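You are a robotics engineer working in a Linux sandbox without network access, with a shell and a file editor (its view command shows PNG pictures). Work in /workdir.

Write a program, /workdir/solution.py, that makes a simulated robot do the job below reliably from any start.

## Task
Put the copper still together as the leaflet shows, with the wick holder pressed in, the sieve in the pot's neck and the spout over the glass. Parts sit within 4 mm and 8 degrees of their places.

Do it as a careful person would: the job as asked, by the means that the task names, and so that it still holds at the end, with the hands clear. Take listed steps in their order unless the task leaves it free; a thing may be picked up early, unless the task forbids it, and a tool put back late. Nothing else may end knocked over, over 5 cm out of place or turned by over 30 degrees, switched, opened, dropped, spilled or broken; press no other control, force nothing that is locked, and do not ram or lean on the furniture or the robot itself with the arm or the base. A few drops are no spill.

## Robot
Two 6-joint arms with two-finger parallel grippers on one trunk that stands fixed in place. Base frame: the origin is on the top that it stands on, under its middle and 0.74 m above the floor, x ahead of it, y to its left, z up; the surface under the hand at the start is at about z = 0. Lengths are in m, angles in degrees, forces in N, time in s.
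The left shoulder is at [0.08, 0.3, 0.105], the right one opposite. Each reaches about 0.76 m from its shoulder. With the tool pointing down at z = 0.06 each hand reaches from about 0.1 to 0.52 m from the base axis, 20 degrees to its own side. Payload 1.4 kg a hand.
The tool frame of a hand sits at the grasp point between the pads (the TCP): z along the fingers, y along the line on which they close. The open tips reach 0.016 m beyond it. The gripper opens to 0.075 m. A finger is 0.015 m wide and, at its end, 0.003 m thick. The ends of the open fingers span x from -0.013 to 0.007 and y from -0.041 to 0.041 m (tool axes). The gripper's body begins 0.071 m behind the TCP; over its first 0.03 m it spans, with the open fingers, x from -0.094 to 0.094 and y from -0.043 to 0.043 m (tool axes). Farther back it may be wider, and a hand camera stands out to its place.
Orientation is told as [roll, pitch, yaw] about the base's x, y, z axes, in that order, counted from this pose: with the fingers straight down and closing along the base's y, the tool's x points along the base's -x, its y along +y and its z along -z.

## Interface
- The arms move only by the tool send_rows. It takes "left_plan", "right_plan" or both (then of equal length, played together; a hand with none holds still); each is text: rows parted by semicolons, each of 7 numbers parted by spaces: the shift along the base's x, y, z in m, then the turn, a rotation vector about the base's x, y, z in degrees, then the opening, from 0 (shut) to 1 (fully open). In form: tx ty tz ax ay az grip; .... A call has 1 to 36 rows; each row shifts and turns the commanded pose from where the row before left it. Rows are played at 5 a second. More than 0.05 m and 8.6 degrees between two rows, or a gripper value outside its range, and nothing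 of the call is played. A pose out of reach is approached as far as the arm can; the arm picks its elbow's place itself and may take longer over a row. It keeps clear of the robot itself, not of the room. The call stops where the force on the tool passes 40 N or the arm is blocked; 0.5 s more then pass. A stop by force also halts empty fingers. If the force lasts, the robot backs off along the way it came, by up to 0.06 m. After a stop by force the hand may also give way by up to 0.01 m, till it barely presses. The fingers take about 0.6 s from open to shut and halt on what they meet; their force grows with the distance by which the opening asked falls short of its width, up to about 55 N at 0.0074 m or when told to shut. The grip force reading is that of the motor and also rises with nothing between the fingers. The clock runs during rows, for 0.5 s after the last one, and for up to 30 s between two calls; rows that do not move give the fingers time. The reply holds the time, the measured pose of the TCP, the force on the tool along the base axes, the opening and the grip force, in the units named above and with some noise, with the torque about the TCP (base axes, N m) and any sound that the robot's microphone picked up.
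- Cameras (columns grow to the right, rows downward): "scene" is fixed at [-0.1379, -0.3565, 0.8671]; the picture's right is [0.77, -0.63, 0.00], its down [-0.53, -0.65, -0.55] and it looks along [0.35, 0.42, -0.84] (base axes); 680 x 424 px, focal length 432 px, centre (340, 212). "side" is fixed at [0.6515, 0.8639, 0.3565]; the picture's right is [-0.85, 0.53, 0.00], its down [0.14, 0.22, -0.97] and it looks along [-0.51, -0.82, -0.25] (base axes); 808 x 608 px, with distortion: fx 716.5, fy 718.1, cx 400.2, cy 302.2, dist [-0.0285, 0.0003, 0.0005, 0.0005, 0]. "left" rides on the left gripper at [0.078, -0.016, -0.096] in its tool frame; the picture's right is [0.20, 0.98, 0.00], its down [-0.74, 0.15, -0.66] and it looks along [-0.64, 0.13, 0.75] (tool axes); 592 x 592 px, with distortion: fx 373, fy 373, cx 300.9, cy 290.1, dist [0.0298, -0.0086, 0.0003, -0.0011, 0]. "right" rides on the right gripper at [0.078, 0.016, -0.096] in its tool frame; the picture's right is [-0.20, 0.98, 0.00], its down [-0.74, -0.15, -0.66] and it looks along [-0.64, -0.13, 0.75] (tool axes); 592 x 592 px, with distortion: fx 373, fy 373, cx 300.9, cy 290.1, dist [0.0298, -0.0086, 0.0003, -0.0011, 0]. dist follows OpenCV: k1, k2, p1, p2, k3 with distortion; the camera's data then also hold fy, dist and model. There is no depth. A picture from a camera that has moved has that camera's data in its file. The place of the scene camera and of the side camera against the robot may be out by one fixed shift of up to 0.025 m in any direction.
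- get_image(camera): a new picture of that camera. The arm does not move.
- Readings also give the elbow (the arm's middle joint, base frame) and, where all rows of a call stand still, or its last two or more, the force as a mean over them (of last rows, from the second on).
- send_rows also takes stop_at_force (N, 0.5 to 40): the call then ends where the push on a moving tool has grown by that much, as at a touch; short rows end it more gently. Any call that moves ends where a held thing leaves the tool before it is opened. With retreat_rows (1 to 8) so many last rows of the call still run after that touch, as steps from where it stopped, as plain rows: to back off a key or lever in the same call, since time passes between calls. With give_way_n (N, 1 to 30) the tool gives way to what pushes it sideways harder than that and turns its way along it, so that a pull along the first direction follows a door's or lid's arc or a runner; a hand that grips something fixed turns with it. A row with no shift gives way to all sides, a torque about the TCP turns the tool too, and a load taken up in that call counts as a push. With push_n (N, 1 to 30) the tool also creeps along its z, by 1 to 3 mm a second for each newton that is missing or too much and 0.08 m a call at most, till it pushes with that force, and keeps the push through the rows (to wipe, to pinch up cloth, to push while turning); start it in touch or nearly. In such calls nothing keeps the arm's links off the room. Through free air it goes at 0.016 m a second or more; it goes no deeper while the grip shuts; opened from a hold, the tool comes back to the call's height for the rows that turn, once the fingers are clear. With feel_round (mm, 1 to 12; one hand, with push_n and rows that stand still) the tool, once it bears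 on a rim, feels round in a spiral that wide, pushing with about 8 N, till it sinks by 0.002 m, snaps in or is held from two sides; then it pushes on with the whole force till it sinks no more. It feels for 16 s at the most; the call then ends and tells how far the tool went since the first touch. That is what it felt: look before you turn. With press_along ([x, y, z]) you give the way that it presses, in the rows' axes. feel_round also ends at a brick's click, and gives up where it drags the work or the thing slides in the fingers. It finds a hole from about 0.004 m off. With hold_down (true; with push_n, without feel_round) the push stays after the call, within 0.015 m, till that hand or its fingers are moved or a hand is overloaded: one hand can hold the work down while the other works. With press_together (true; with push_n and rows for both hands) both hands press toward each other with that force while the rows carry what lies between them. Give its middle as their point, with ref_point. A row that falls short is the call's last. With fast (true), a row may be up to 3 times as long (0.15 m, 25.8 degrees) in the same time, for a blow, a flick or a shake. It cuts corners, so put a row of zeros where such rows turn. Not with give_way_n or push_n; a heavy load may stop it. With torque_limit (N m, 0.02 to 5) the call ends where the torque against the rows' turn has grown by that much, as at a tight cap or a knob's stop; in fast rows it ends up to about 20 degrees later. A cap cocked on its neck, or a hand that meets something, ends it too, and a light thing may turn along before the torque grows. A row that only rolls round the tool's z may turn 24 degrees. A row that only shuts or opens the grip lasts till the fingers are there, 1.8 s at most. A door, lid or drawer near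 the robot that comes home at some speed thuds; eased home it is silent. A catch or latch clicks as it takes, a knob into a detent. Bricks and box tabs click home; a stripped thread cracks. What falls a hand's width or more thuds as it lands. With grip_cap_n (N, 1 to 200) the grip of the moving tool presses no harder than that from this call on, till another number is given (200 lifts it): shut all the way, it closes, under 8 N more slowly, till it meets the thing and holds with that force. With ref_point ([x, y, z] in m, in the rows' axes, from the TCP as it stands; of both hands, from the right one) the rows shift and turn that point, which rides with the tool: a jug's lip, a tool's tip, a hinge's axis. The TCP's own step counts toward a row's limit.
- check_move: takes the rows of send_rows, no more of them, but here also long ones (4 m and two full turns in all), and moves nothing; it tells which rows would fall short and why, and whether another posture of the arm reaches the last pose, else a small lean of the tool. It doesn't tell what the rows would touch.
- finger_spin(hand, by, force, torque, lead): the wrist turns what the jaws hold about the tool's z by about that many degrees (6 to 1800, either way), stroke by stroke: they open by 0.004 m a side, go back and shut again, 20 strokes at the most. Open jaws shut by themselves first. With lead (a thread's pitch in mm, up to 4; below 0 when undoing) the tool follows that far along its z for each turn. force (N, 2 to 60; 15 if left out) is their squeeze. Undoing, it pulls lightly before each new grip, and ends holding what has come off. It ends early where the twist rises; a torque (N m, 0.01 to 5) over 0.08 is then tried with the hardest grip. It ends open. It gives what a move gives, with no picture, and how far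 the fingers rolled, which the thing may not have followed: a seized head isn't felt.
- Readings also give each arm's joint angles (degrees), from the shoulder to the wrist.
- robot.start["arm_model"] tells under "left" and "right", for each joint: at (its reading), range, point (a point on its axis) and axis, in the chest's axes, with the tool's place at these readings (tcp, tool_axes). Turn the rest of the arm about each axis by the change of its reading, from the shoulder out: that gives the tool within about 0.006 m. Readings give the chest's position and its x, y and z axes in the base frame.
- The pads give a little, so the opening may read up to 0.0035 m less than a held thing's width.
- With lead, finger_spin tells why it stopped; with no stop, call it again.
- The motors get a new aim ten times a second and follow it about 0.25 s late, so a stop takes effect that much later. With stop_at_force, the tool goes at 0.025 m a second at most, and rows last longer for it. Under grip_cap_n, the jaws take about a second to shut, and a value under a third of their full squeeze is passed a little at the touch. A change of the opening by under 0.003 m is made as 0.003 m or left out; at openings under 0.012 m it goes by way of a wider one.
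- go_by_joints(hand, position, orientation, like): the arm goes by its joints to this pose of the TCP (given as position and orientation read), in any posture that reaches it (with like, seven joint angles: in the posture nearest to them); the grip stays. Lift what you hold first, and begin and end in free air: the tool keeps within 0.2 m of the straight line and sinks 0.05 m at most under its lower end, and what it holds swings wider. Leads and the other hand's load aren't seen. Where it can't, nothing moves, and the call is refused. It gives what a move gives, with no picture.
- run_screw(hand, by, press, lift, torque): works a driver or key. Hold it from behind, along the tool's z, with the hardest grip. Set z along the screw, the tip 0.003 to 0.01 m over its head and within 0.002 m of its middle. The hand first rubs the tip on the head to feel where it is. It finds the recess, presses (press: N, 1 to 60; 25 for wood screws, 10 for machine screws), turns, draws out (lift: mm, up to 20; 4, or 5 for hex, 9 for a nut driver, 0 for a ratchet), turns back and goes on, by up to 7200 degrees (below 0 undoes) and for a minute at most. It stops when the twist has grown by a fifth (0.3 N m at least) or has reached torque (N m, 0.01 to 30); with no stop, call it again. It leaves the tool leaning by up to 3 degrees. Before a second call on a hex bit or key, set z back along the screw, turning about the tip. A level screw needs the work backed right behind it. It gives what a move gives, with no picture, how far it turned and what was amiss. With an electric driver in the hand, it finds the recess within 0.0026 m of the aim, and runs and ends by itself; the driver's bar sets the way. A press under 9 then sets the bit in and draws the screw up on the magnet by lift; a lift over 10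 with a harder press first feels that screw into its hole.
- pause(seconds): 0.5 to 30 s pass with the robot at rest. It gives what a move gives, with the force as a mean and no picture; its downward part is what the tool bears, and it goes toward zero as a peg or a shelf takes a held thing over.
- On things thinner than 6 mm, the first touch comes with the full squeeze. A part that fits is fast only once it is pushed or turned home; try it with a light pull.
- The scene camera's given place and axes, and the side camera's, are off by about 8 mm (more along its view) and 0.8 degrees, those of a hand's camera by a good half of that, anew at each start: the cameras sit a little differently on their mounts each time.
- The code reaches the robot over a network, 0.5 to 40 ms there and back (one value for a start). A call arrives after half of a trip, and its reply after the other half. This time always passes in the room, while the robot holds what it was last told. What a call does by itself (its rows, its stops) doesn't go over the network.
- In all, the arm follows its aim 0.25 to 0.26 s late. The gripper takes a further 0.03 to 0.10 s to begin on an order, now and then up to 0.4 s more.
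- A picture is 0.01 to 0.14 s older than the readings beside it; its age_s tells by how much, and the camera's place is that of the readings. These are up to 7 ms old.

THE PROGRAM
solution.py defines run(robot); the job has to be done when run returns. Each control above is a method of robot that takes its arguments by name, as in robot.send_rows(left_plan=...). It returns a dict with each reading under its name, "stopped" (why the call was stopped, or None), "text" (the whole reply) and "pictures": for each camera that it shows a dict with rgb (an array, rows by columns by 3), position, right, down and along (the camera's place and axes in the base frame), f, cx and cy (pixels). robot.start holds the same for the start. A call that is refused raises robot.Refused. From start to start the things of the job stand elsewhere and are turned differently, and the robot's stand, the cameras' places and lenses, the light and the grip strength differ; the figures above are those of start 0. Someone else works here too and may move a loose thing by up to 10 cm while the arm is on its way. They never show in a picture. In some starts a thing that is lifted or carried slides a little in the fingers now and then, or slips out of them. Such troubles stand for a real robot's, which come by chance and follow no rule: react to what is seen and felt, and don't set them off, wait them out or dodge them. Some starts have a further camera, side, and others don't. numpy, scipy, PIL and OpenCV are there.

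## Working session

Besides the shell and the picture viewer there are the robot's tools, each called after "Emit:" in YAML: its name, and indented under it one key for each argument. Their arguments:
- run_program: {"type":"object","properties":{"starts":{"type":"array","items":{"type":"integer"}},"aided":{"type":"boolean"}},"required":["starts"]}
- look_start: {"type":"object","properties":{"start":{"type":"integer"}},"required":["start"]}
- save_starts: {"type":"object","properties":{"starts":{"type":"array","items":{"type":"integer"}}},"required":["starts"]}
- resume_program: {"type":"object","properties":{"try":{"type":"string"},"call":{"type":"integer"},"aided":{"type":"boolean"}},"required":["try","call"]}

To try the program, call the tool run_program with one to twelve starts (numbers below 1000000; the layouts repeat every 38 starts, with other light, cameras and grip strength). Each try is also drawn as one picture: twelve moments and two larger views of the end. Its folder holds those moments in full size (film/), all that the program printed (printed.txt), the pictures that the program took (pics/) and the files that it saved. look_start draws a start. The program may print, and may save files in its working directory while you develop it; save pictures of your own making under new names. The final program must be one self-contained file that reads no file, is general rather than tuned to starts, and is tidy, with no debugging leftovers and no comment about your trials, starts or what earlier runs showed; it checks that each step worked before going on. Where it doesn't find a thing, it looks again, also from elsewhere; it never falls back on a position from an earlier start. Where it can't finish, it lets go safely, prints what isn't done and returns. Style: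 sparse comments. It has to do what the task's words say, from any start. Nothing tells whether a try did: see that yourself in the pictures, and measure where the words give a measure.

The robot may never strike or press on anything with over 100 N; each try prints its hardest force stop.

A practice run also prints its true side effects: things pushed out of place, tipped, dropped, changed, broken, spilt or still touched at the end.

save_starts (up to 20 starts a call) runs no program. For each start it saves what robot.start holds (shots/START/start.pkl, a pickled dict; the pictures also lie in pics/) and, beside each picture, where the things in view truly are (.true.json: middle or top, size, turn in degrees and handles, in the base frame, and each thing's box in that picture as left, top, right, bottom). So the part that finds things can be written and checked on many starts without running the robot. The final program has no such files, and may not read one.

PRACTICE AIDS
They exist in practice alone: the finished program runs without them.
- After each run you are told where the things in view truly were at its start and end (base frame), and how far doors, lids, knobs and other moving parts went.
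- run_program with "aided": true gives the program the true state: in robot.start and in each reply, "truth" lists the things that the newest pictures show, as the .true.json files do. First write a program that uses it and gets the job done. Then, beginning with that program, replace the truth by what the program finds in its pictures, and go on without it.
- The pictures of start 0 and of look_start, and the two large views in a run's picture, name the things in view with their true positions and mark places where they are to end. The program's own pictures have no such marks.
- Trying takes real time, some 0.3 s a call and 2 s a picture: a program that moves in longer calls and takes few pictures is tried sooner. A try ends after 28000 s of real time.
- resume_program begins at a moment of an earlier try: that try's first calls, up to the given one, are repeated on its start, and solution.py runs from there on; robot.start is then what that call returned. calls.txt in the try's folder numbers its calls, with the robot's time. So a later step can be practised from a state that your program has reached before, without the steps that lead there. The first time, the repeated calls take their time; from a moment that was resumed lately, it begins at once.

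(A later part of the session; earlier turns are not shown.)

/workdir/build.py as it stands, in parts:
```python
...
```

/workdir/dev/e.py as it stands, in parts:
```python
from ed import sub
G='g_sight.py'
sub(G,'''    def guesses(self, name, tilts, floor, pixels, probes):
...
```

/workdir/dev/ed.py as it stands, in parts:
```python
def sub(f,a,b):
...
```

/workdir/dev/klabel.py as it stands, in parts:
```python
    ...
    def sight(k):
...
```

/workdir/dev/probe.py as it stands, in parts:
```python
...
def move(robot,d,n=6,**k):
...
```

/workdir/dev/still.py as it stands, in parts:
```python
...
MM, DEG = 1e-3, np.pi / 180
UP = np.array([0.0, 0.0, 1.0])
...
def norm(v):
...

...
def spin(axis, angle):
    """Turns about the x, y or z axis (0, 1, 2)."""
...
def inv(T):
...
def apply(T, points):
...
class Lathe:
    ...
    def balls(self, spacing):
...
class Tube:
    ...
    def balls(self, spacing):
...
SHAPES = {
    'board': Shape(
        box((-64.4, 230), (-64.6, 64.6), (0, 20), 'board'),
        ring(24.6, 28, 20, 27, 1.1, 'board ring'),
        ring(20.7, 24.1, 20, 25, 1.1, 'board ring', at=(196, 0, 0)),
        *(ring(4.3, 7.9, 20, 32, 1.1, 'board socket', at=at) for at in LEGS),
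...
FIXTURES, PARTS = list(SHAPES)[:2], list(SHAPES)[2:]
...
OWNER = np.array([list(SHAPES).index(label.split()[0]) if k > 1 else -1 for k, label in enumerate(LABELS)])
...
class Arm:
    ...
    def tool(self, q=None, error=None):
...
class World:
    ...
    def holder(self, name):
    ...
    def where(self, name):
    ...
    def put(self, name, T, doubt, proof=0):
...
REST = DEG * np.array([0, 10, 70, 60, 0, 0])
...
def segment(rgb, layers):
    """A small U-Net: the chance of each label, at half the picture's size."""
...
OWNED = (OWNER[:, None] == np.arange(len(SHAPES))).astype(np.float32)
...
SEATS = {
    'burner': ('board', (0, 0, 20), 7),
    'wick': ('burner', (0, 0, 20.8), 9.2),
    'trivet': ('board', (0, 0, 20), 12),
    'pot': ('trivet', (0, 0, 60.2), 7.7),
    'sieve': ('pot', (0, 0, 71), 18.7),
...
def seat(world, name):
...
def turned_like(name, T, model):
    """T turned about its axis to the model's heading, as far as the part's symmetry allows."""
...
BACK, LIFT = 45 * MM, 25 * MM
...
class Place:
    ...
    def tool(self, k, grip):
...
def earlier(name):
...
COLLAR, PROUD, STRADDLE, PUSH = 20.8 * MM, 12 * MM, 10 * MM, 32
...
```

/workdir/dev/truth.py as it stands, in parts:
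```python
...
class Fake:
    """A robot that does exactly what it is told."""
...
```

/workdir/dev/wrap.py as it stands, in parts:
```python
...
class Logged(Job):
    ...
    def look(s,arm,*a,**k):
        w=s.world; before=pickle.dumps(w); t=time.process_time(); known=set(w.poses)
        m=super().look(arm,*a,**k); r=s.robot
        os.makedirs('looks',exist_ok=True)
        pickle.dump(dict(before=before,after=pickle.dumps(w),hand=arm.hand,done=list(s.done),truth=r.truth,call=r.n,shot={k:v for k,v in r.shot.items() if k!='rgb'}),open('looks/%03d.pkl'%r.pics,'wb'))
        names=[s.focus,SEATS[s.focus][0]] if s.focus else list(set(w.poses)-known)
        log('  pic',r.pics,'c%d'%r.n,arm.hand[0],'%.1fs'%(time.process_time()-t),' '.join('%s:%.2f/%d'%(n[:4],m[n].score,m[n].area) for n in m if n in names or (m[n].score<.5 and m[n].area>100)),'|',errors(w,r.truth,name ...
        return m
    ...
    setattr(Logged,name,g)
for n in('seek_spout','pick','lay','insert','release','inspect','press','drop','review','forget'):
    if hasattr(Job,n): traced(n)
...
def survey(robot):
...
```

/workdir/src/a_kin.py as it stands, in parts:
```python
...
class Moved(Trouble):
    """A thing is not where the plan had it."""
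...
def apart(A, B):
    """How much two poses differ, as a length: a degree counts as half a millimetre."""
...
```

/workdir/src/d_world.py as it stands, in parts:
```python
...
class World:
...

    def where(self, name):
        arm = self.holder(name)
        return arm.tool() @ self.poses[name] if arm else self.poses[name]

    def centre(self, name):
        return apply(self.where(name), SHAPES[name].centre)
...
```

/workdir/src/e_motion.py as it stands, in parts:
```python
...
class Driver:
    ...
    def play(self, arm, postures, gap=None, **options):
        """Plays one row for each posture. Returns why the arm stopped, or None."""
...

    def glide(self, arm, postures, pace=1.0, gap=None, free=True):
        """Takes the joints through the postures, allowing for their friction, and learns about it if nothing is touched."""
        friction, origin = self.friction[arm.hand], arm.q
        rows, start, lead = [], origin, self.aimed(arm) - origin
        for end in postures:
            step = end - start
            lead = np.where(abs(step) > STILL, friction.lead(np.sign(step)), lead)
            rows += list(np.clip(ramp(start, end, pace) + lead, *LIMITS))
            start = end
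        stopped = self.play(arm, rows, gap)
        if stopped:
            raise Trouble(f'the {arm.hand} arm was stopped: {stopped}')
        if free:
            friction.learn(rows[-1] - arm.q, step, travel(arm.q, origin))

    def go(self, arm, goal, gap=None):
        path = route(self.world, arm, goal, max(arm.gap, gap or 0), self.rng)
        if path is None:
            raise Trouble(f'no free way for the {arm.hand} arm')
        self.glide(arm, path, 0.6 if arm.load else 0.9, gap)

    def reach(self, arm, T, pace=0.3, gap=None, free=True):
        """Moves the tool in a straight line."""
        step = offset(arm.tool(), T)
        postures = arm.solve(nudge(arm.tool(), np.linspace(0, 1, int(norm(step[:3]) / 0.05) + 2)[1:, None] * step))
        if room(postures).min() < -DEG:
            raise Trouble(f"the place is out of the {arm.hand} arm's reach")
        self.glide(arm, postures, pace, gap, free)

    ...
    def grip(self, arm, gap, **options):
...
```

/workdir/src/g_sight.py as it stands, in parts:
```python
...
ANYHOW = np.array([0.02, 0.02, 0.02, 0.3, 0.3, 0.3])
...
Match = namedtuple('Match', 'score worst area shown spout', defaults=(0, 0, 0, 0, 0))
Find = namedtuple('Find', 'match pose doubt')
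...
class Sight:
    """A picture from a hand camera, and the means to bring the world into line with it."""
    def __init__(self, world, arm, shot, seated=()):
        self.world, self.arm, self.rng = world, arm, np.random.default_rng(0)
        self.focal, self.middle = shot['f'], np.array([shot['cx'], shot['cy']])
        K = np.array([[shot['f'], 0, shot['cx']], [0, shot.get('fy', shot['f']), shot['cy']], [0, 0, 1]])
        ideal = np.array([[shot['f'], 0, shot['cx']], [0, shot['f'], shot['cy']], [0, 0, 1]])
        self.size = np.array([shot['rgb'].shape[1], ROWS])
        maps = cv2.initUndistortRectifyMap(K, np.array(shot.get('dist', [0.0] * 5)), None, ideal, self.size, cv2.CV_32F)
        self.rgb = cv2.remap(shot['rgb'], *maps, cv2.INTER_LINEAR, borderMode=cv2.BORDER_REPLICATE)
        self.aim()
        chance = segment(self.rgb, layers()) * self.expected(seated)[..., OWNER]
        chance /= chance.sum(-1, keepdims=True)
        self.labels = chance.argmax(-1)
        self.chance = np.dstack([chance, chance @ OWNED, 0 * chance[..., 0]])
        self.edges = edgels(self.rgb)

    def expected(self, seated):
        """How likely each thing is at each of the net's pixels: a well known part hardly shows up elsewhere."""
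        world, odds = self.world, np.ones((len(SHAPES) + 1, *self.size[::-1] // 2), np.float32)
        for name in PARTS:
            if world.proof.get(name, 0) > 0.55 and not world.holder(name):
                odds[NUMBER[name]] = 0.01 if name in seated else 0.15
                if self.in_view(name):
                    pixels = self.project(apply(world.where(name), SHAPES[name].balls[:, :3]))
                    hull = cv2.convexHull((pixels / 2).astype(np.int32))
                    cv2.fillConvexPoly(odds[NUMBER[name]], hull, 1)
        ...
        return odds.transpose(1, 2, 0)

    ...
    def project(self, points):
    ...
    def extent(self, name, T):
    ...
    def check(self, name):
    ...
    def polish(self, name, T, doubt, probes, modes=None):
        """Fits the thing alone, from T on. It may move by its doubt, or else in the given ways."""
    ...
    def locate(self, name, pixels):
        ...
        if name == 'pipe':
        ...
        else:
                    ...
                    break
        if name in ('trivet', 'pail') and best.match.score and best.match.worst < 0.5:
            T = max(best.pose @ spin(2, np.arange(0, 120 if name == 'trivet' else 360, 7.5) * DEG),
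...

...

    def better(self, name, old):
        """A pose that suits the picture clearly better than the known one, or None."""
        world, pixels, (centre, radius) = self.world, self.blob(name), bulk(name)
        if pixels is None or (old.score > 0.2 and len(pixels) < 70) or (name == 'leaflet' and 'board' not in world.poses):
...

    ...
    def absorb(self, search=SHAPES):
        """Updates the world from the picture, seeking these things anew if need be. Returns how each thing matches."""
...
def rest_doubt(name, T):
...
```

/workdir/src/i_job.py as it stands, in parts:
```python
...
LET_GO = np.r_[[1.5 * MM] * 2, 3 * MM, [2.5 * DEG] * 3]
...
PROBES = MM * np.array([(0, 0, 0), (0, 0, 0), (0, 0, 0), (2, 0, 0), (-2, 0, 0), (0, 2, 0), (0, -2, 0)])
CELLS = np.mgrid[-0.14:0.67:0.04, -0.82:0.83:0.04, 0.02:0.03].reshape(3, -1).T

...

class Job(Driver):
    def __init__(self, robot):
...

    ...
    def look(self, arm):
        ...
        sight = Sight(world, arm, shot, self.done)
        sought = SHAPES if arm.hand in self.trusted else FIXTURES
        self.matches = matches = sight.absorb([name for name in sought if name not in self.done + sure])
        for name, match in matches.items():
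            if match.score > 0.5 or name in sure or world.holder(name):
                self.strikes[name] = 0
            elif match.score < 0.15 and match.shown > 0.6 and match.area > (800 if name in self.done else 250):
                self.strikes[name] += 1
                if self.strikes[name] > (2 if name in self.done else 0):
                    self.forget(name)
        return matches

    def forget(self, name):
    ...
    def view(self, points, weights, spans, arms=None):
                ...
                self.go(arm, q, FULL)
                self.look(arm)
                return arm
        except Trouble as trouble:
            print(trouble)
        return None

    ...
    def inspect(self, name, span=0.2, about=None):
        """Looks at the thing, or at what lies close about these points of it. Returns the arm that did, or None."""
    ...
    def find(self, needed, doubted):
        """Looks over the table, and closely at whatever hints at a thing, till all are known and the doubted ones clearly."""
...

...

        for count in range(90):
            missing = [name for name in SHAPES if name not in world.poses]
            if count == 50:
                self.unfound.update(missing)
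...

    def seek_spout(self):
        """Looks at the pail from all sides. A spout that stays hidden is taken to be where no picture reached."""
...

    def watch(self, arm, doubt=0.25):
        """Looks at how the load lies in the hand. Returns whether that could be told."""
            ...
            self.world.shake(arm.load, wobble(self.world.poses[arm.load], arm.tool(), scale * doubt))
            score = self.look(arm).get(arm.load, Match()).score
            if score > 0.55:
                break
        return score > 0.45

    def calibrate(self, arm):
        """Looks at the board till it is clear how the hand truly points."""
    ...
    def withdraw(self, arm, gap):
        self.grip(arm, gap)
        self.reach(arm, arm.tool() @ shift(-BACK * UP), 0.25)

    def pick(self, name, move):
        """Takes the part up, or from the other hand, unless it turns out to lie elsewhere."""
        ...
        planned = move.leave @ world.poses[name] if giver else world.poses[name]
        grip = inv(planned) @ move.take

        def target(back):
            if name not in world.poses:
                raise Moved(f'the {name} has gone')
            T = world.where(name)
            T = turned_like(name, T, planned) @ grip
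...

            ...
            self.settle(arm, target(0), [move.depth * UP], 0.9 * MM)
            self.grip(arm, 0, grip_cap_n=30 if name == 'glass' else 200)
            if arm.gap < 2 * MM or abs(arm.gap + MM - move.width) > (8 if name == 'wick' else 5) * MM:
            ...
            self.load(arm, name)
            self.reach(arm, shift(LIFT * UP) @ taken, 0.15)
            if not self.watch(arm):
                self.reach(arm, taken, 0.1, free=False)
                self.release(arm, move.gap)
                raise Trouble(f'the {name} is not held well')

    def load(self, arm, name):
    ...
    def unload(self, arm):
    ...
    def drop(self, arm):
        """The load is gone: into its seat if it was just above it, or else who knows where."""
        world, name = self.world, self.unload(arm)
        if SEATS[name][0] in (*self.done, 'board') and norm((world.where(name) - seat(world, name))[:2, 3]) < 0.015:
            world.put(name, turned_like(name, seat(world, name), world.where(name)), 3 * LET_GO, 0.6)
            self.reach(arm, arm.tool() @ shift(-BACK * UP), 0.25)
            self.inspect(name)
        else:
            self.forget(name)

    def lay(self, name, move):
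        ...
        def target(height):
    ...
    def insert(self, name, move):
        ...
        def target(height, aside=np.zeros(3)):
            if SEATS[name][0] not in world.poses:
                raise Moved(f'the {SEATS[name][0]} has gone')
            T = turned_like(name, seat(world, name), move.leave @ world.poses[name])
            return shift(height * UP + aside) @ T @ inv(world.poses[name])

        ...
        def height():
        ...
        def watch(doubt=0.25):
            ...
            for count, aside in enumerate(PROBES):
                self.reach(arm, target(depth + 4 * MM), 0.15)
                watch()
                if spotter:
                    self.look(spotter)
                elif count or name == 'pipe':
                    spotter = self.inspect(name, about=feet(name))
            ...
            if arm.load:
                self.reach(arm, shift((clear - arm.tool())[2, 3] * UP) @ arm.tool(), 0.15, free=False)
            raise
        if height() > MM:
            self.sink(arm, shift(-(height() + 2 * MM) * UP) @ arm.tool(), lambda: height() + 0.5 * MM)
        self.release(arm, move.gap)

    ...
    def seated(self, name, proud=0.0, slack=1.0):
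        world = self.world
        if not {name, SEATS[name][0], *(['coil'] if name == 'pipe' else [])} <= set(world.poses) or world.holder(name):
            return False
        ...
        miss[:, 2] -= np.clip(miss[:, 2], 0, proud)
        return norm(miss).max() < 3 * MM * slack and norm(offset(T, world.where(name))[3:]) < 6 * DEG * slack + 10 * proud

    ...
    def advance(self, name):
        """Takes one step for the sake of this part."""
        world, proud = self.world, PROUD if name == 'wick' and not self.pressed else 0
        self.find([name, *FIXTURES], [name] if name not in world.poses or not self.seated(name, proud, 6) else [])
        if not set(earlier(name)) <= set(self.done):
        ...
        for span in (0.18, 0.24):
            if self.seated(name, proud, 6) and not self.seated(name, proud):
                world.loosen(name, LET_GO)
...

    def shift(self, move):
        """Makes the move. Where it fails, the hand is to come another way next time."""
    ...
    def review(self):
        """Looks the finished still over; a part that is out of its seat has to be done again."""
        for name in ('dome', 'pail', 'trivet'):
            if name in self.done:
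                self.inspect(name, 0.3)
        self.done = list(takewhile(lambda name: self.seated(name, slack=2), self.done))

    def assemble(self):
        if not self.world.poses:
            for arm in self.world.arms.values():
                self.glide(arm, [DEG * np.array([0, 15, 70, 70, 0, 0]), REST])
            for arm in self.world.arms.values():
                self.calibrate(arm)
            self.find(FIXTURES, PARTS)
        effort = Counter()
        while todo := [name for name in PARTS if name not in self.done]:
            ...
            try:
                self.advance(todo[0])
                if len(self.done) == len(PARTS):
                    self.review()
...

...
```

```bash
cd /workdir; awk '/ADVANCE thermometer/{f=1} f' runs/034_start226/log.txt | head -75 | cut -c1-190; cat tmp/kl.log
```

```text
ADVANCE thermometer call 436 t 671 cpu 89
  plan thermometer right w 32 gap 46 d 12 seat lean 52 52 0.2s
  pick thermometer 
  pic 133 c439 r 0.3s pipe:0.00/0 ther:0.80/1962 | pipe[-11.8  -3.6  -0.6]/0.1(0.0) ther[-11.9  -5.   -0.8]/0.0(0.0)
  pic 134 c441 r 0.4s pipe:0.00/0 ther:0.81/2701 | pipe[-11.8  -3.6  -0.6]/0.1(0.0) ther[-11.9  -4.9  -0.8]/0.0(0.0)
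  pic 135 c444 r 0.3s ther:0.76/3222 | pipe[-11.8  -3.7  -0.7]/0.1(0.0) ther[-11.9  -4.9  -0.8]/0.0(0.0)
  pic 136 c449 r 0.3s pipe:0.00/0 ther:0.69/3868 | pipe[-11.8  -3.7  -0.7]/0.1(0.0) ther[-11.4  -5.   -0.3]/0.1(0.0)
ADVANCE thermometer call 449 t 694 cpu 91
  plan thermometer right w 30 gap 44 d 0 seat lean None 52 0.1s
  insert thermometer 
  pic 137 c453 r 0.3s colu:0.09/235 pipe:0.86/10455 ther:0.62/3815 | pipe[-11.8  -3.5  -0.6]/0.1(0.0) ther[-10.6  -3.7   0.3]/0.6(1.0)
  pic 138 c455 r 0.3s pot:0.08/350 pipe:0.83/11718 ther:0.63/3498 | pipe[-10.8  -3.5  -0.7]/0.1(0.0) ther[-11.1  -3.7   0.9]/1.2(2.0)
  pic 139 c460 r 0.4s pipe:0.82/11593 ther:0.66/3499 | pipe[-10.9  -3.6  -0.7]/0.1(1.0) ther[-9.6 -3.7 -0.1]/0.2(2.0)
  release right 
  pic 140 c464 r 0.5s pipe:0.71/8422 ther:0.70/2861 | pipe[-28.9 -11.5   8.3]/0.1(9.0) ther[-9.7 -4.2 -1.7]/7.8(9.0)
ADVANCE thermometer call 464 t 718 cpu 92
  inspect thermometer 
  pic 141 c466 r 0.5s triv:0.09/576 pail:0.45/4472 colu:0.17/941 coil:0.41/2504 pipe:0.18/6261 ther:0.81/4989 | pipe[-27.9 -11.5   8.4]/0.1(10.0) ther[-10.1  -4.1  -2.5]/9.2(10.0)
  inspect thermometer 
  pic 142 c468 r 0.4s pail:0.44/5143 colu:0.47/1848 coil:0.36/3378 pipe:0.21/6671 ther:0.81/2738 | pipe[-27.9 -11.4   8.4]/0.1(10.0) ther[-9.8 -4.2 -2. ]/9.4(10.0)
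  plan thermometer left w 30 gap 44 d 3 seat lean 53 60 0.3s
  pick thermometer 
  pic 143 c471 l 0.3s pipe:0.39/5337 ther:0.60/1773 | pipe[-27.9 -11.4   8.4]/0.1(10.0) ther[-10.6  -5.1  -0.7]/9.8(10.0)
  pic 144 c473 l 0.3s pipe:0.34/9111 ther:0.66/2276 | pipe[-27.9 -11.4   8.4]/0.1(10.0) ther[-10.6  -5.1  -0.7]/9.8(10.0)
  pic 145 c476 l 0.4s pipe:0.37/13560 ther:0.73/3905 | pipe[-27.9 -11.4   8.4]/0.1(10.0) ther[-10.5  -5.1  -0.7]/9.8(10.0)
  pic 146 c480 l 0.3s pipe:0.37/12189 ther:0.77/4387 dome:0.48/1246 | pipe[-27.9  -9.4  10.4]/0.1(12.0) ther[-10.1  -4.9  -1. ]/9.9(10.0)
ADVANCE thermometer call 480 t 741 cpu 95
  plan thermometer left w 30 gap 44 d 0 seat lean None 60 0.1s
  insert thermometer 
  pic 147 c482 l 0.3s pipe:0.32/14010 ther:0.79/4390 dome:0.11/755 | pipe[-26.9  -9.4  10.4]/0.1(12.0) ther[-9.8 -4.4 -0.2]/0.4(1.0)
  pic 148 c484 l 0.3s pipe:0.24/12591 ther:0.77/4409 | pipe[-26.9  -9.4  10.4]/0.1(12.0) ther[-10.6  -4.9   0.2]/0.4(0.0)
  pic 149 c487 l 0.3s pipe:0.28/10342 ther:0.70/4070 | pipe[-26.9  -9.4  10.4]/0.1(12.0) ther[-10.7  -3.8  -1.2]/0.1(1.0)
  release left 
   SOUND ['heard: thud, thud, thud']
  forget thermometer
  pic 150 c491 l 0.2s pipe:0.21/7974 ther:0.00/2195 | 
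ADVANCE thermometer call 491 t 754 cpu 96
  pic 151 c493 r 0.2s  | 
  pic 152 c495 l 0.4s pail:0.35/1498 coil:0.22/924 pipe:0.02/134 | 
  pic 153 c497 r 0.5s triv:0.17/175 pot:0.49/2947 pipe:0.11/3041 | 
  pic 154 c499 l 0.2s pipe:0.00/0 | 
  pic 155 c501 l 0.4s pipe:0.00/0 | 
  pic 156 c503 l 0.4s coil:0.36/1505 pipe:0.00/0 dome:0.45/1639 | 
  pic 157 c505 r 0.4s triv:0.40/429 pot:0.33/4716 coil:0.49/3603 pipe:0.05/4109 | 
  pic 158 c507 r 0.4s coil:0.22/163 pipe:0.00/0 wick:0.30/128 | 
  pic 159 c509 l 0.3s coil:0.15/585 pipe:0.00/0 | 
  pic 160 c511 r 0.3s pot:0.07/1833 colu:0.42/1287 coil:0.44/2065 pipe:0.03/1549 | 
  pic 161 c513 r 0.5s pipe:0.42/447 wick:0.45/162 | 
  pic 162 c515 l 0.4s ther:0.77/1909 | 
  plan thermometer left w 30 gap 44 d 12 lay lean 37 42 6.9s
  pick thermometer 
  pic 163 c518 l 0.3s ther:0.47/2351 | 
  pic 164 c520 l 0.3s ther:0.51/3658 | 
  pic 165 c523 l 0.2s ther:0.16/4598 | 
  pic 166 c528 l 0.2s ther:0.13/5165 | pipe[-26.8  -9.4  10.4]/0.1(12.0) ther[-10.3  -2.5   0.4]/180.0(180.0)
  pic 167 c529 l 0.2s ther:0.12/4693 | pipe[-26.8  -9.4  10.4]/0.1(12.0) ther[-10.3  -2.5   0.2]/179.8(180.0)
  release left 
  pic 168 c533 l 0.3s ther:0.39/3518 | 
!! the thermometer is not held well
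ADVANCE thermometer call 533 t 833 cpu 111
  plan thermometer left w 30 gap 44 d 12 lay lean 37 42 8.4s
  pick thermometer 
  pic 169 c535 l 0.3s ther:0.72/2646 | 
  pic 170 c537 l 0.4s ther:0.68/3677 | 
  pic 171 c541 l 0.3s ther:0.60/4965 | 
  pic 172 c546 l 0.2s ther:0.32/4974 | pipe[-26.8  -9.5  10.4]/0.1(12.0) ther[-11.1  -2.8   1.7]/179.1(179.0)
  pic 173 c547 l 0.2s ther:0.31/5089 | pipe[-26.8  -9.5  10.4]/0.1(12.0) ther[-11.4  -2.6   1.5]/178.3(179.0)
  release left 
  pic 174 c551 l 0.4s ther:0.77/3669 | pipe[-26.8  -9.4  10.4]/0.1(12.0) ther[-11.2  -3.4   1.5]/179.2(180.0)
!! the thermometer is not held well
ADVANCE thermometer call 551 t 866 cpu 122
  plan thermometer left w 30 gap 44 d 12 lay lean 30 50 6.8s
  pick thermometer 
  pic 175 c554 l 0.3s ther:0.37/2499 | pipe[-26.8  -9.4  10.4]/0.1(12.0) ther[-11.3  -3.4   1.5]/179.2(180.0)
  pic 176 c556 l 0.3s ther:0.37/3737 | pipe[-26.8  -9.4  10.4]/0.1(12.0) ther[-11.2  -3.4   1.5]/179.2(180.0)
```

```bash
cd /workdir; cat dev/probe.py; ls runs | tail -12; for d in runs/038*; do head -c 900 $d/printed.txt; done
```

```text
from wrap import *
SEED,CAP,LOW,HIGH=1,6,320.8,327.5
def state(robot):
    r=robot.get_image(camera='left'); return {NAMES.get(t['name']):t for t in r['truth']}
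def show(tr): return ' '.join('%s%s/%d/%d'%(n[:4],[round(1e3*c) for c in tr[n]['centre']],tr[n]['tilt'],tr[n]['yaw']) for n in('pipe','dome') if n in tr)
def move(robot,d,n=6,**k):
    d=np.r_[d,np.zeros(6-len(d))]*[1e-3,1e-3,1e-3,1,1,1]/n
    r=robot.send_rows(right_plan=';'.join([' '.join('%.6f'%v for v in d)+' 0']*n),**k); return r,[l for l in r['text'].split('\n') if 'heard' in l]
def run(robot):
    rng=np.random.default_rng(SEED); aim=np.zeros(6); ends={1:np.array([-.8,.3,-6,-.2,-.3,0]),-1:np.array([.5,-.2,5,.1,.2,0])}
    for cap,count in((CAP,40),(200,40)):
        move(robot,[0,0,0],2,grip_cap_n=cap); old=state(robot); print('cap',cap,show(old))
        for k in range(count):
            for s in (1,-1):
                to=ends[s]+np.r_[rng.normal(0,.5,2),0,0,0,0]; r,h=move(robot,to-aim); aim=to; h=h or r['stopped']; zz=r['right_position'][2]*1e3
                ends[s][2]+=np.clip(.4*((LOW if s>0 else HIGH)-zz),-1,1)
                if h or s>0:
                    tr=state(robot); jump=any(abs(tr[n]['yaw']-old[n]['yaw'])>3 or abs(tr[n]['tilt']-old[n]['tilt'])>1.5 for n in('pipe','dome') if n in tr and n in old); old=tr
                    if h or jump or k==count-1: print(k,s,'z %.1f'%zz,r['right_contact_force'],h,show(tr),ends[1][2],ends[-1][2])
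                if h: return
034_start225
034_start226
034_start230
034_start231
034_start232
034_start233
034_start234
034_start235
035_start225
036_start225
037_start225
038_start225
cap 6 pipe[330, -240, 256]/1/-90 dome[329, -175, 240]/0/-68
39 1 z 320.2 [0.1, 0.1, 0.9] None pipe[329, -242, 252]/3/-90 dome[328, -176, 240]/1/-69 -3.0799999999998597 8.839999999999918
cap 200 pipe[329, -242, 260]/3/-90 dome[328, -176, 240]/0/-69
33 -1 z 331.4 [0.0, 1.1, -0.4] ['heard: thud, thud'] pipe[326, -238, 266]/3/-81 dome[-4, -136, 26]/107/41 -1.9999999999997748 9.079999999999975
```

```bash
cd /workdir/dev; cat > e1.py <<'E'
from ed import sub
# options through glide and reach
sub('e_motion.py','''    def glide(self, arm, postures, pace=1.0, gap=None, free=True):''','''    def glide(self, arm, postures, pace=1.0, free=True, **options):''')
sub('e_motion.py','''self.play(arm, rows, gap)''','''self.play(arm, rows, **options)''')
sub('e_motion.py','''0.6 if arm.load else 0.9, gap)''','''0.6 if arm.load else 0.9, gap=gap)''')
sub('e_motion.py','''    def reach(self, arm, T, pace=0.3, gap=None, free=True):''','''    def reach(self, arm, T, pace=0.3, **options):''')
sub('e_motion.py','''self.glide(arm, postures, pace, gap, free)''','''self.glide(arm, postures, pace, **options)''')
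# light grip in the tight sockets
sub('i_job.py','''CELLS = np.mgrid''','''# Grip forces. The thin ends go in and out of their sockets in a light grip, which lets them find their own way.
FIRM, GLASS, LIGHT, THIN_ENDS = 200, 30, 6, ('pipe', 'thermometer')
CELLS = np.mgrid''')
sub('i_job.py','''class Job(Driver):''','''def carrying(name):
    return GLASS if name == 'glass' else FIRM


class Job(Driver):''')
sub('i_job.py','''        self.reach(arm, arm.tool() @ shift(-BACK * UP), 0.25)

    def pick''','''        self.reach(arm, arm.tool() @ shift(-BACK * UP), 0.25, grip_cap_n=FIRM)

    def pick''')
sub('i_job.py','''        grip = inv(planned) @ move.take
''','''        grip, socketed = inv(planned) @ move.take, name in THIN_ENDS and self.seated(name, slack=6)
''')
sub('i_job.py','''grip_cap_n=30 if name == 'glass' else 200)''','''grip_cap_n=LIGHT if socketed else carrying(name))''')
sub('i_job.py','''            self.reach(arm, shift(LIFT * UP) @ taken, 0.15)
''','''            self.reach(arm, shift(LIFT * UP) @ taken, 0.15)
            if socketed:
                self.grip(arm, 0, grip_cap_n=FIRM)
''')
sub('i_job.py','''                self.reach(arm, target(depth + 4 * MM), 0.15)
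                watch()
''','''                self.reach(arm, target(depth + 4 * MM), 0.15)
                if name in THIN_ENDS and not count:
                    self.grip(arm, 0, grip_cap_n=LIGHT)
                watch()
''')
sub('i_job.py','''@ arm.tool(), 0.15, free=False)
            raise
        if height() > MM:''','''@ arm.tool(), 0.15, free=False)
                self.grip(arm, 0, grip_cap_n=carrying(name))
            raise
        if height() > MM:''')
# seated
sub('i_job.py','''        return norm(miss).max() < 3 * MM * slack and norm''','''        play = MM * np.r_[[np.clip(SEATS[name][2] / 2, 3, 6)] * 2, 3]
        return norm(miss / play).max() < slack and norm''')
sub('i_job.py','''            if self.seated(name, proud, 6) and not self.seated(name, proud):''','''            if self.seated(name, proud, 5) and not (self.seated(name, proud) and self.score(name) > 0.45):''')
sub('i_job.py','''not self.seated(name, proud, 6) else''','''not self.seated(name, proud, 5) else''')
sub('i_job.py','''self.seated(name, slack=6)''','''self.seated(name, slack=5)''')
# strikes
sub('i_job.py','''        sought = SHAPES if arm.hand in self.trusted else FIXTURES
        self.matches = matches = sight.absorb([name for name in sought if name not in self.done + sure])
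        for name, match in matches.items():
            if match.score > 0.5 or name in sure or world.holder(name):
                self.strikes[name] = 0
            elif match.score < 0.15 and match.shown > 0.6 and match.area > (800 if name in self.done else 250):
                self.strikes[name] += 1
                if self.strikes[name] > (2 if name in self.done else 0):
                    self.forget(name)
        return matches
''','''        sure += [name for name in self.done if not self.strikes[name]]
        self.matches = sight.absorb([name for name in (SHAPES if arm.hand in self.trusted else FIXTURES) if name not in sure])
        for name, match in self.matches.items():
            if match.score > 0.5 or world.holder(name) or (name in sure and name in FIXTURES):
                self.strikes[name] = 0
            elif match.shown > 0.6 and match.area > (800 if name in self.done else 250):
                self.strikes[name] += 1 if match.score < 0.15 else 0.01
                if self.strikes[name] >= (3 if name in self.done else 1 + (name in SEATS and self.seated(name, PROUD, 2))):
                    self.forget(name)
        self.done = list(takewhile(lambda name: self.seated(name, slack=2), self.done))

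    def score(self, name):
        """How well the thing suited the last picture."""
        return self.matches.get(name, Match()).score
''')
sub('i_job.py','''        self.strikes[name] = 0
        if name in self.done:
            del self.done[self.done.index(name):]
''','''        self.strikes[name] = 0
''')
sub('i_job.py','''            score = self.look(arm).get(arm.load, Match()).score
            if score > 0.55:
                break
        return score > 0.45
''','''            self.look(arm)
            if self.score(arm.load) > 0.55:
                break
        return self.score(arm.load) > 0.45
''')
sub('i_job.py','''                self.inspect(name, 0.3)
        self.done = list(takewhile(lambda name: self.seated(name, slack=2), self.done))
''','''                self.inspect(name, 0.3)
''')
sub('i_job.py',"""for name in ('dome', 'pail', 'trivet'):""","""for name in ('pipe', 'dome', 'pail', 'trivet'):""")
# recall
sub('i_job.py','''            missing = [name for name in SHAPES if name not in world.poses]
''','''            for name in PARTS[len(self.done):][:count in (8, 30)]:
                if name in world.last_seen and name not in world.poses:
                    self.try_seat(name)
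            missing = [name for name in SHAPES if name not in world.poses]
''')
sub('i_job.py','''    def seek_spout(self):''','''    def try_seat(self, name):
        """Looks whether a part that was lost is in its seat after all."""
        world, last_seen = self.world, self.world.last_seen[name]
        world.put(name, seat(world, name), 3 * LET_GO)
        if not (self.inspect(name) and self.score(name) > 0.5) and name in world.poses:
            self.forget(name)
        world.last_seen[name] = last_seen

    def seek_spout(self):''')
sub('i_job.py','''        world, name = self.world, self.unload(arm)
        if SEATS[name][0] in (*self.done, 'board') and norm((world.where(name) - seat(world, name))[:2, 3]) < 0.015:
            world.put(name, turned_like(name, seat(world, name), world.where(name)), 3 * LET_GO, 0.6)
            self.reach(arm, arm.tool() @ shift(-BACK * UP), 0.25)
            self.inspect(name)
        else:
            self.forget(name)
''','''        world, name = self.world, self.unload(arm)
        above = earlier(name) == self.done and norm((world.where(name) - seat(world, name))[:2, 3]) < 0.015
        self.forget(name)
        if above:
            self.reach(arm, arm.tool() @ shift(-BACK * UP), 0.25, grip_cap_n=FIRM)
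            self.try_seat(name)
''')
# sight
sub('g_sight.py','''        self.world, self.arm, self.rng = world, arm, np.random.default_rng(0)
''','''        self.world, self.arm, self.seated, self.rng = world, arm, seated, np.random.default_rng(0)
''')
sub('g_sight.py','''self.expected(seated)[''','''self.expected()[''')
sub('g_sight.py','''    def expected(self, seated):''','''    def expected(self):''')
sub('g_sight.py','''0.01 if name in seated else''','''0.01 if name in self.seated else''')
sub('g_sight.py','''    def better(self, name, old):
        """A pose that suits the picture clearly better than the known one, or None."""
''','''    def knocked(self, name, old):
        """A pose near the known one that suits the picture far better, or None."""
        if old.score > 0.5 or old.area < 800 or old.shown < 0.6:
            return None
        T = self.world.where(name)
        found = self.polish(name, T, ANYHOW, self.probes(name, *self.extent(name, T)[:2]))
        return found if found.match.score > max(0.68, old.score + 0.25) else None

    def to_spout(self, old):
        """The pail turned so that its spout lies where the net sees one, or None."""
        turned = self.world.where('pail') @ spin(2, np.arange(0, 360, 5) * DEG)
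        pixels = self.project(apply(turned[::6], SHAPES['pail'].balls[:, :3])).reshape(-1, 2)
        probes = self.probes('pail', pixels.min(0), pixels.max(0))
        match, T = max(((self.match('pail', T, probes)[0], T) for T in turned), key=lambda pair: pair[0].spout)
        return Find(match, T, rest_doubt('pail', T)) if match.spout > 25 + 3 * old.spout else None

    def better(self, name, old):
        """A pose that suits the picture clearly better than the known one, or None."""
        if name in self.seated:
            return self.knocked(name, old)
        if name == 'pail' and old.score > 0.6 and (found := self.to_spout(old)):
            return found
''')
sub('g_sight.py','''        if name in ('trivet', 'pail') and best.match.score and best.match.worst < 0.5:''','''        if name in ('trivet', 'pail') and best.match.score and best.match.worst < 0.5:''')
E
python3 e1.py; cd ..; sed -i 's/m=super().look(arm,\*a,\*\*k); r=s.robot/super().look(arm,*a,**k); m=s.matches; r=s.robot/' dev/wrap.py; sed -i "s/for n in('seek_spout',/for n in('try_seat','seek_spout',/" dev/wrap.py; python3 build.py; cat dev/dry.py; grep -n "glide(\|reach(" src/*.py dev/slips.py dev/wrap.py | grep -v "def " | cut -c1-170; cat tmp/kl.log
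```

```text
"""dry run of the job on a fake robot that sees nothing wrong"""
from slips import *
import collections,tfall,sys
os.chdir('../tmp'); open('log.txt','w')
job=pickle.load(open('../runs/026_start204/end.pkl','rb')); job.__class__=Slippy; job.todrop=sys.argv[1:]; w=job.world; w.rested={}; w.spout_seen=True
fresh=Job(Fake())
for a,b in((job,fresh),(w,fresh.world)):
    for k,v in b.__dict__.items(): a.__dict__.setdefault(k,v)
class F(Fake):
    n=0; pics=0; width={}
    def send_rows(s,**kw):
        r=super().send_rows(**kw)
        for h in SIDE:
            if s.g[h]==0: r[h+'_finger_gap']=s.width[h]-MM
        return r
r=F(); r.T=dict(job.aim); job.robot=r; job.reply=r.reply(); rng=np.random.default_rng(1)
def look(s,arm,*a,**k):
    for n in PARTS:
        if n not in w.poses:
            w.poses[n]=shift(w.last_seen[n]); w.put(n,tfall.fallen(w,n,tfall.FELL[n][0],rng),LYING,1); w.spout_seen=True
        w.proof[n]=1
    s.matches={n:Match(1) for n in SHAPES}; return s.matches
Logged.look=look
Logged.press=lambda s,n:setattr(s,'pressed',True)
pick=Logged.pick
def p(s,n,m): r.width[m.arm.hand]=m.width; return pick(s,n,m)
Logged.pick=p
job.work(); print(r.calls,'%.0f'%r.t,'%.1f'%time.process_time(),job.done)
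src/e_motion.py:109:        self.glide(arm, path, 0.6 if arm.load else 0.9, gap=gap)
src/e_motion.py:117:        self.glide(arm, postures, pace, **options)
src/e_motion.py:122:            self.reach(arm, T, 0.12)
src/e_motion.py:131:            self.reach(arm, shift(-extra * UP) @ T, 0.05, free=False)
src/i_job.py:182:        self.reach(arm, arm.tool() @ shift(-BACK * UP), 0.25, grip_cap_n=FIRM)
src/i_job.py:217:            self.reach(arm, target(6 * MM), 0.2)
src/i_job.py:235:            self.reach(arm, shift(LIFT * UP) @ taken, 0.15)
src/i_job.py:239:                self.reach(arm, taken, 0.1, free=False)
src/i_job.py:269:            self.reach(arm, arm.tool() @ shift(-BACK * UP), 0.25, grip_cap_n=FIRM)
src/i_job.py:285:        self.reach(arm, target(4 * MM), 0.2)
src/i_job.py:321:                self.reach(arm, target(depth + 4 * MM), 0.15)
src/i_job.py:342:                self.reach(arm, shift((clear - arm.tool())[2, 3] * UP) @ arm.tool(), 0.15, free=False)
src/i_job.py:362:        self.reach(arm, target(0.012), 0.2)
src/i_job.py:375:        self.reach(arm, above, 0.1, free=False)
src/i_job.py:376:        self.reach(arm, shift(BACK * UP) @ above, 0.2)
src/i_job.py:439:                self.glide(arm, [DEG * np.array([0, 15, 70, 70, 0, 0]), REST])
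dev/slips.py:10:        s.glide(arm,[*P[1:][D[1:]<u],np.array([np.interp(u,D,x) for x in P.T])],.6)
dev/wrap.py:75:        for arm in job.world.arms.values(): job.glide(arm,[DEG*np.array([0,15,70,70,0,0]),REST])
033_start222 140 qa 0.35 {'coil': 3, 'wick': 8, 'ther': 2, 'colu': 1, 'pot': 7, 'leaf': 7, 'glas': 1} wick90:4/0.13 95s
```

```bash
cd /workdir/dev; cat > e2.py <<'E'
from ed import sub
sub('d_world.py','''    def where(self, name):
        arm = self.holder(name)
''','''    def where(self, name):
        if name not in self.poses:
            raise Moved(f'the {name} has gone')
        arm = self.holder(name)
''')
sub('i_job.py','''            if name not in world.poses:
                raise Moved(f'the {name} has gone')
''','')
sub('i_job.py','''            if SEATS[name][0] not in world.poses:
                raise Moved(f'the {SEATS[name][0]} has gone')
''','')
sub('i_job.py',"""        if not {name, SEATS[name][0], *(""","""        if not {name, 'board', SEATS[name][0], *(""")
sub('i_job.py','''                if name in world.last_seen and name not in world.poses:''','''                if name in world.last_seen and name not in world.poses and 'board' in world.poses:''')
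sub('i_job.py','''    def assemble(self):
        if not self.world.poses:
            for arm in self.world.arms.values():
                self.glide(arm, [DEG * np.array([0, 15, 70, 70, 0, 0]), REST])
            for arm in self.world.arms.values():
                self.calibrate(arm)
            self.find(FIXTURES, PARTS)
        effort''','''    def survey(self):
        for arm in self.world.arms.values():
            if not self.world.poses:
                self.glide(arm, [DEG * np.array([0, 15, 70, 70, 0, 0]), REST])
        for arm in self.world.arms.values():
            self.calibrate(arm)
        self.find(FIXTURES, PARTS)

    def assemble(self):
        effort''')
sub('i_job.py','''            try:
                self.advance(todo[0])''','''            try:
                if len(self.trusted) < 2:
                    self.survey()
                self.advance(todo[0])''')
E
python3 e2.py; cd ..; grep -n "^class\|^import\|^from" src/a_kin.py src/b_geom.py; python3 build.py; cd dev; python3 dry.py; python3 dry.py pipe thermometer
cat > t2.py <<'E'
"""false alarms of knocked() and of the seat test for done parts"""
import rv,glob,sys,re,pickle,wrap
from truth import *
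for d in sorted(glob.glob('/workdir/runs/'+sys.argv[1])):
    job=Job(Fake()); out=[]; tested=0; worst={}
    for line in open(d+'/log.txt'):
        if not line.startswith('  pic'): continue
        k=int(line.split()[1]); l=pickle.load(open(d+'/looks/%03d.pkl'%k,'rb')); job.world=pickle.loads(l['after'])
        for n in l['done']:
            for sl in (1,1.5,2):
                if not job.seated(n,slack=sl): worst[n]=max(worst.get(n,(0,0)),(sl,k))
        weak=[n for n in l['done'] for m in re.findall(r' %s:(\S+)/(\d+)'%n[:4],line) if float(m[0])<.5 and int(m[1])>800]
        if not weak: continue
        l,w,s=rv.load(d,k); s=Sight(w,w.arms[l['hand']],l['shot'],l['done'])
        for n in weak:
            old=s.check(n)
            if old.shown<.6 or old.score>.5: continue
            tested+=1; f=s.knocked(n,old)
            if f: out.append('%d:%s %.2f>%.2f %.0fmm'%(k,n[:4],old.score,f.match.score,1e3*apart(f.pose,turned_like(n,w.where(n),f.pose))))
    print(d[-3:],tested,out[:12],worst,flush=True)
E
timeout 560 python3 t2.py '034*'
```

```text
src/a_kin.py:2:import base64
src/a_kin.py:3:import zlib
src/a_kin.py:4:from collections import Counter, namedtuple
src/a_kin.py:5:from functools import cache, cached_property
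src/a_kin.py:6:from itertools import takewhile
src/a_kin.py:8:import cv2
src/a_kin.py:9:import numpy as np
src/a_kin.py:10:from scipy.sparse.csgraph import dijkstra
src/a_kin.py:11:from scipy.spatial import ConvexHull, cKDTree
src/a_kin.py:12:from scipy.spatial.transform import Rotation
src/a_kin.py:19:class Trouble(Exception):
src/a_kin.py:23:class Moved(Trouble):
src/a_kin.py:27:class Lost(Exception):
src/b_geom.py:1:from a_kin import *
src/b_geom.py:19:class Lathe:
src/b_geom.py:103:class Tube:
src/b_geom.py:143:class Hull:
src/b_geom.py:182:class Shape:
216 312 27.1 ['burner', 'wick', 'trivet', 'pot', 'sieve', 'column', 'dome', 'glass', 'pail', 'coil', 'pipe', 'thermometer']
250 372 48.4 ['burner', 'wick', 'trivet', 'pot', 'sieve', 'column', 'dome', 'glass', 'pail', 'coil', 'pipe', 'thermometer']Traceback (most recent call last):
  File "/workdir/dev/t2.py", line 8, in <module>
    k=int(line.split()[1]); l=pickle.load(open(d+'/looks/%03d.pkl'%k,'rb')); job.world=pickle.loads(l['after'])
ValueError: invalid literal for int() with base 10: 'burner'
```

```bash
cd /workdir/dev; sed -i "s/startswith('  pic')/startswith('  pic ')/" t2.py; timeout 570 python3 t2.py '034*'; cat ../tmp/kl.log
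```

```text
225 8 [] {}
226 20 ['142:pipe 0.20>0.74 18mm', '143:pipe 0.38>0.73 13mm', '144:pipe 0.31>0.73 15mm', '145:pipe 0.35>0.83 16mm', '146:pipe 0.29>0.79 17mm', '147:pipe 0.27>0.77 18mm', '148:pipe 0.25>0.80 18mm', '149:pipe 0.26>0.83 18mm', '150:pipe 0.24>0.83 17mm', '198:pipe 0.29>0.84 18mm', '199:pipe 0.29>0.79 19mm', '200:pipe 0.23>0.81 18mm'] {}
230 4 [] {}
231 0 [] {}
232 4 [] {}
233 1 [] {}
234 0 [] {}
235 0 [] {}
033_start222 140 qa 0.35 {'coil': 3, 'wick': 8, 'ther': 2, 'colu': 1, 'pot': 7, 'leaf': 7, 'glas': 1} wick90:4/0.13 95s
033_start223 124 qa 0.35 {'coil': 6, 'colu': 2, 'wick': 12, 'boar': 1, 'leaf': 2, 'burn': 1} 83s
033_start224 135 qa 0.36 {'coil': 6, 'wick': 7, 'boar': 1, 'glas': 5, 'colu': 3, 'ther': 7, 'leaf': 5, 'pail': 2} pipe94:24/0.22 90s
```

```bash
cd /workdir/dev; cat evf.py | head -20; cat > ev2.py <<'E'
"""ev2.py GLOB W...: overlap of the nets' labels with the true ones"""
import os,sys; os.environ['OPENBLAS_NUM_THREADS']='1'
from still import *
import pickle,glob
cv2.setNumThreads(1)
D=[d for f in sorted(glob.glob('/workdir/data/'+sys.argv[1])) for d in pickle.load(open(f,'rb'))][::3]
own=np.r_[OWNER,np.full(256-len(OWNER),-2)]
for wf in sys.argv[2:]:
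    W=pickle.load(open('/workdir/data/'+wf,'rb')); R={n:[] for n in SHAPES}
    for d in D:
        rgb=cv2.imdecode(d['jpg'],1)[:,:,::-1]; lab=own[cv2.imdecode(d['png'],0)[::2,::2]]
        p=segment(np.ascontiguousarray(rgb),W)@OWNED; ok=lab!=-2
        for k,n in enumerate(SHAPES):
            m=lab==k
            if m.sum()>100: q=p[...,k]*ok; R[n].append((q*m).sum()/np.maximum(q,m).sum())
    print(wf,len(D),' '.join('%s %.2f/%.2f'%(n[:4],np.mean(r),np.percentile(r,10)) for n,r in R.items()),flush=True)
E
sed -n '/^def pack/,/^class/p' train.py | head -14; timeout 500 python3 ev2.py 'new/j033*' w.pkl w_new.pkl
```

```text
"""evf.py RUNGLOB [names]: how well fallen parts are found from single pictures"""
import rv,sys,glob,pickle,collections,time
from truth import *
from wrap import mid
NAT={'wick':None,'coil':90,'thermometer':None}
for d in sorted(glob.glob('/workdir/runs/'+sys.argv[1])):
    N=len(glob.glob(d+'/looks/*')); res=collections.defaultdict(list); first={}
    for k in range(1,N+1):
        l=pickle.load(open(d+'/looks/%03d.pkl'%k,'rb')); tr={NAMES[t['name']]:t for t in l['truth'] or [] if t['name'] in NAMES}; first={**tr,**first}
        w=pickle.loads(l['after'])
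        if 'board' not in w.poses or 'pipe' not in first: continue
        G=w.poses['board']@inv(shift(np.array(first['pipe']['centre'])*[1,1,0]+(-.14,.3606,0))@spin(2,-np.pi/2)); a=w.arms[l['hand']]; cam=a.tool()@a.lens()
        for n,t in tr.items():
            if n not in PARTS or w.holder(n) or (sys.argv[2:] and n not in sys.argv[2:]) or t['centre'][2]>.08 or t['centre'][2]<0: continue
            if t['tilt']<20 or (abs(t['tilt']-first[n]['tilt'])<3 and norm(np.subtract(t['centre'],first[n]['centre']))<.12 and n in NAT): continue
            c=apply(G,np.array(t['centre'])); v=apply(inv(cam),c); key=(n,t['tilt'],round(t['centre'][0],2),round(t['centre'][1],2))
            if not(v[2]>.05 and abs(v[0]/v[2])<.65 and -.65<v[1]/v[2]<-.05 and norm(v)<.42) or len(res[key])>=8: continue
            _,w2,_=rv.load(d,k); l['shot']['rgb']=_ if 0 else cv2.imread(rv.files(d)[k-1])[:,:,::-1].copy()
            w2.poses.pop(n,None); w2.proof.pop(n,None); w2.last_seen[n]=c; s=Sight(w2,w2.arms[l['hand']],l['shot'],l['done']); f=s.better(n,Match())
            if not f: res[key].append('%d:-'%k); continue
def pack(bgr,lab,**more):
    spots={}
    for k in np.unique(lab):
        if 1<k<255:
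            y,x=np.nonzero(lab==k)
            if len(y)>12: j=np.random.randint(0,len(y),6); spots.setdefault(int(OWNER[k]),[]).append(np.c_[x[j],y[j]])
    return dict(jpg=cv2.imencode('.jpg',bgr,[cv2.IMWRITE_JPEG_QUALITY,94,cv2.IMWRITE_JPEG_SAMPLING_FACTOR,cv2.IMWRITE_JPEG_SAMPLING_FACTOR_444])[1],png=cv2.imencode('.png',lab)[1],
                spots={k:np.concatenate(v).astype('i2') for k,v in spots.items()},area={k:int((OWNER[np.minimum(lab,NC-1)]==k)[lab<255].sum()) for k in spots},**more)
def unpack(d): return cv2.imdecode(d['jpg'],1)[:,:,::-1].copy(),cv2.imdecode(d['png'],0)
class Feed:
w.pkl 133 boar 0.82/0.53 leaf 0.87/0.76 burn 0.79/0.60 wick 0.70/0.44 triv 0.67/0.44 pot 0.74/0.41 siev 0.73/0.46 colu 0.77/0.45 dome 0.77/0.50 glas 0.75/0.51 pail 0.65/0.18 coil 0.63/0.47 pipe 0.68/0.49 ther 0.57/0.24
w_new.pkl 133 boar 0.83/0.60 leaf 0.88/0.76 burn 0.79/0.58 wick 0.70/0.47 triv 0.69/0.44 pot 0.76/0.40 siev 0.74/0.52 colu 0.78/0.47 dome 0.79/0.56 glas 0.77/0.55 pail 0.68/0.23 coil 0.62/0.48 pipe 0.69/0.49 ther 0.58/0.31
```

```bash
cd /workdir; cat tmp/kl.log; tail -2 tmp/h0.log; ps aux | grep "hog.py\|klabel" | grep -v grep | cut -c1-150; cat solution.py | head -3; cat build.py
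```

```text
033_start222 140 qa 0.35 {'coil': 3, 'wick': 8, 'ther': 2, 'colu': 1, 'pot': 7, 'leaf': 7, 'glas': 1} wick90:4/0.13 95s
033_start223 124 qa 0.35 {'coil': 6, 'colu': 2, 'wick': 12, 'boar': 1, 'leaf': 2, 'burn': 1} 83s
033_start224 135 qa 0.36 {'coil': 6, 'wick': 7, 'boar': 1, 'glas': 5, 'colu': 3, 'ther': 7, 'leaf': 5, 'pail': 2} pipe94:24/0.22 90s
033_start225 281 qa 0.33 {'coil': 37, 'wick': 21, 'glas': 5, 'leaf': 2, 'colu': 13, 'boar': 1, 'burn': 1, 'triv': 1, 'pail': 7, 'dome': 6, 'pipe': 4} pail5:187/0.13 coil9:6/0.07 coil8:9/0.08 coil8:6/0.09 coil90:5/0.20 coil8:9/0.11 coil8:6/0.10 coil7:18/0.08 coil8:6/0.07 coil8:6/0.09 302s
033_start226 132 qa 0.37 {'coil': 6, 'wick': 10, 'leaf': 2, 'colu': 5, 'glas': 1, 'pail': 1} 96s
033_start227 168 qa 0.39 {'coil': 10, 'wick': 11, 'colu': 5, 'leaf': 1, 'pail': 6, 'ther': 1} pail5:9/0.30 126s
033_start228 140 qa 0.39 {'coil': 6, 'wick': 7, 'colu': 1, 'pail': 1} 97s
033_start229 124 qa 0.38 {'coil': 4, 'wick': 8, 'triv': 1, 'colu': 2} coil90:4/0.25 81s
034_start225 209 qa 0.32 {'coil': 8, 'wick': 16, 'glas': 6, 'pot': 11, 'colu': 3, 'leaf': 44, 'pipe': 1, 'triv': 2} triv68:54/0.19 pot108:88/0.14 siev56:88/0.04 dome108:88/0.09 pipe116:88/0.13 triv70:1/0.07 triv84:1/0.06 triv69:15/0.25 175s
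496520 0.5486
500551 0.5454
import sys; sys.path.insert(0,'/workdir/dev')
from probe import run
"""Concatenates src/*.py and the net's weights into one file."""
import glob,re,sys,os,pickle,zlib,base64,numpy as np
def weights():
    W=pickle.load(open('/workdir/data/w.pkl','rb')); head=[]; body=[]
    for w in W:
        sc=(np.maximum(w[:-1].std(0)/(8*(3 if w.size<6000 else 1)),abs(w[:-1]).max(0)/127)+1e-12).astype('<f4')
        head+=[sc.tobytes(),w[-1].astype('<f4').tobytes()]; body.append(np.rint(w[:-1]/sc).astype('i1').tobytes())
    c=zlib.compressobj(9,strategy=zlib.Z_HUFFMAN_ONLY); t=base64.b64encode(c.compress(b''.join(head+body))+c.flush()).decode()
    return "# ---------------------------------------------------------------- the net's weights\n\nWEIGHTS = '''\n"+'\n'.join(t[i:i+128] for i in range(0,len(t),128))+"\n'''"
def source():
    out=[re.sub(r'^from [a-z]_\w+ import \*\n+','',open(f).read()).rstrip('\n') for f in sorted(glob.glob('/workdir/src/[a-z]_*.py'))]
    return '\n\n\n'.join(out+[weights()])+'\n'
if __name__=='__main__':
    if len(sys.argv)>1: open(sys.argv[1],'w').write(source())
    else: open('/workdir/dev/still.py','w').write(source().replace('min(0.1, 0.5 / reach)','min(0.1, 0.5 / reach) * LABEL_TRUST')+'LABEL_TRUST = 1.0\n')
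```

```bash
cd /workdir; cp data/w.pkl data/w5_233k.pkl; cp data/w_new.pkl data/w.pkl; python3 build.py; python3 build.py solution.py; ls -la solution.py; python3 -c "import solution; print(solution.run)"; python3 -m pyflakes solution.py 2>&1 | head
```

```text
-rw-r--r-- 1 agent agent 399764 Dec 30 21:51 solution.py
<function run at 0x7fc897e19580>
python3.13: No module named pyflakes
```

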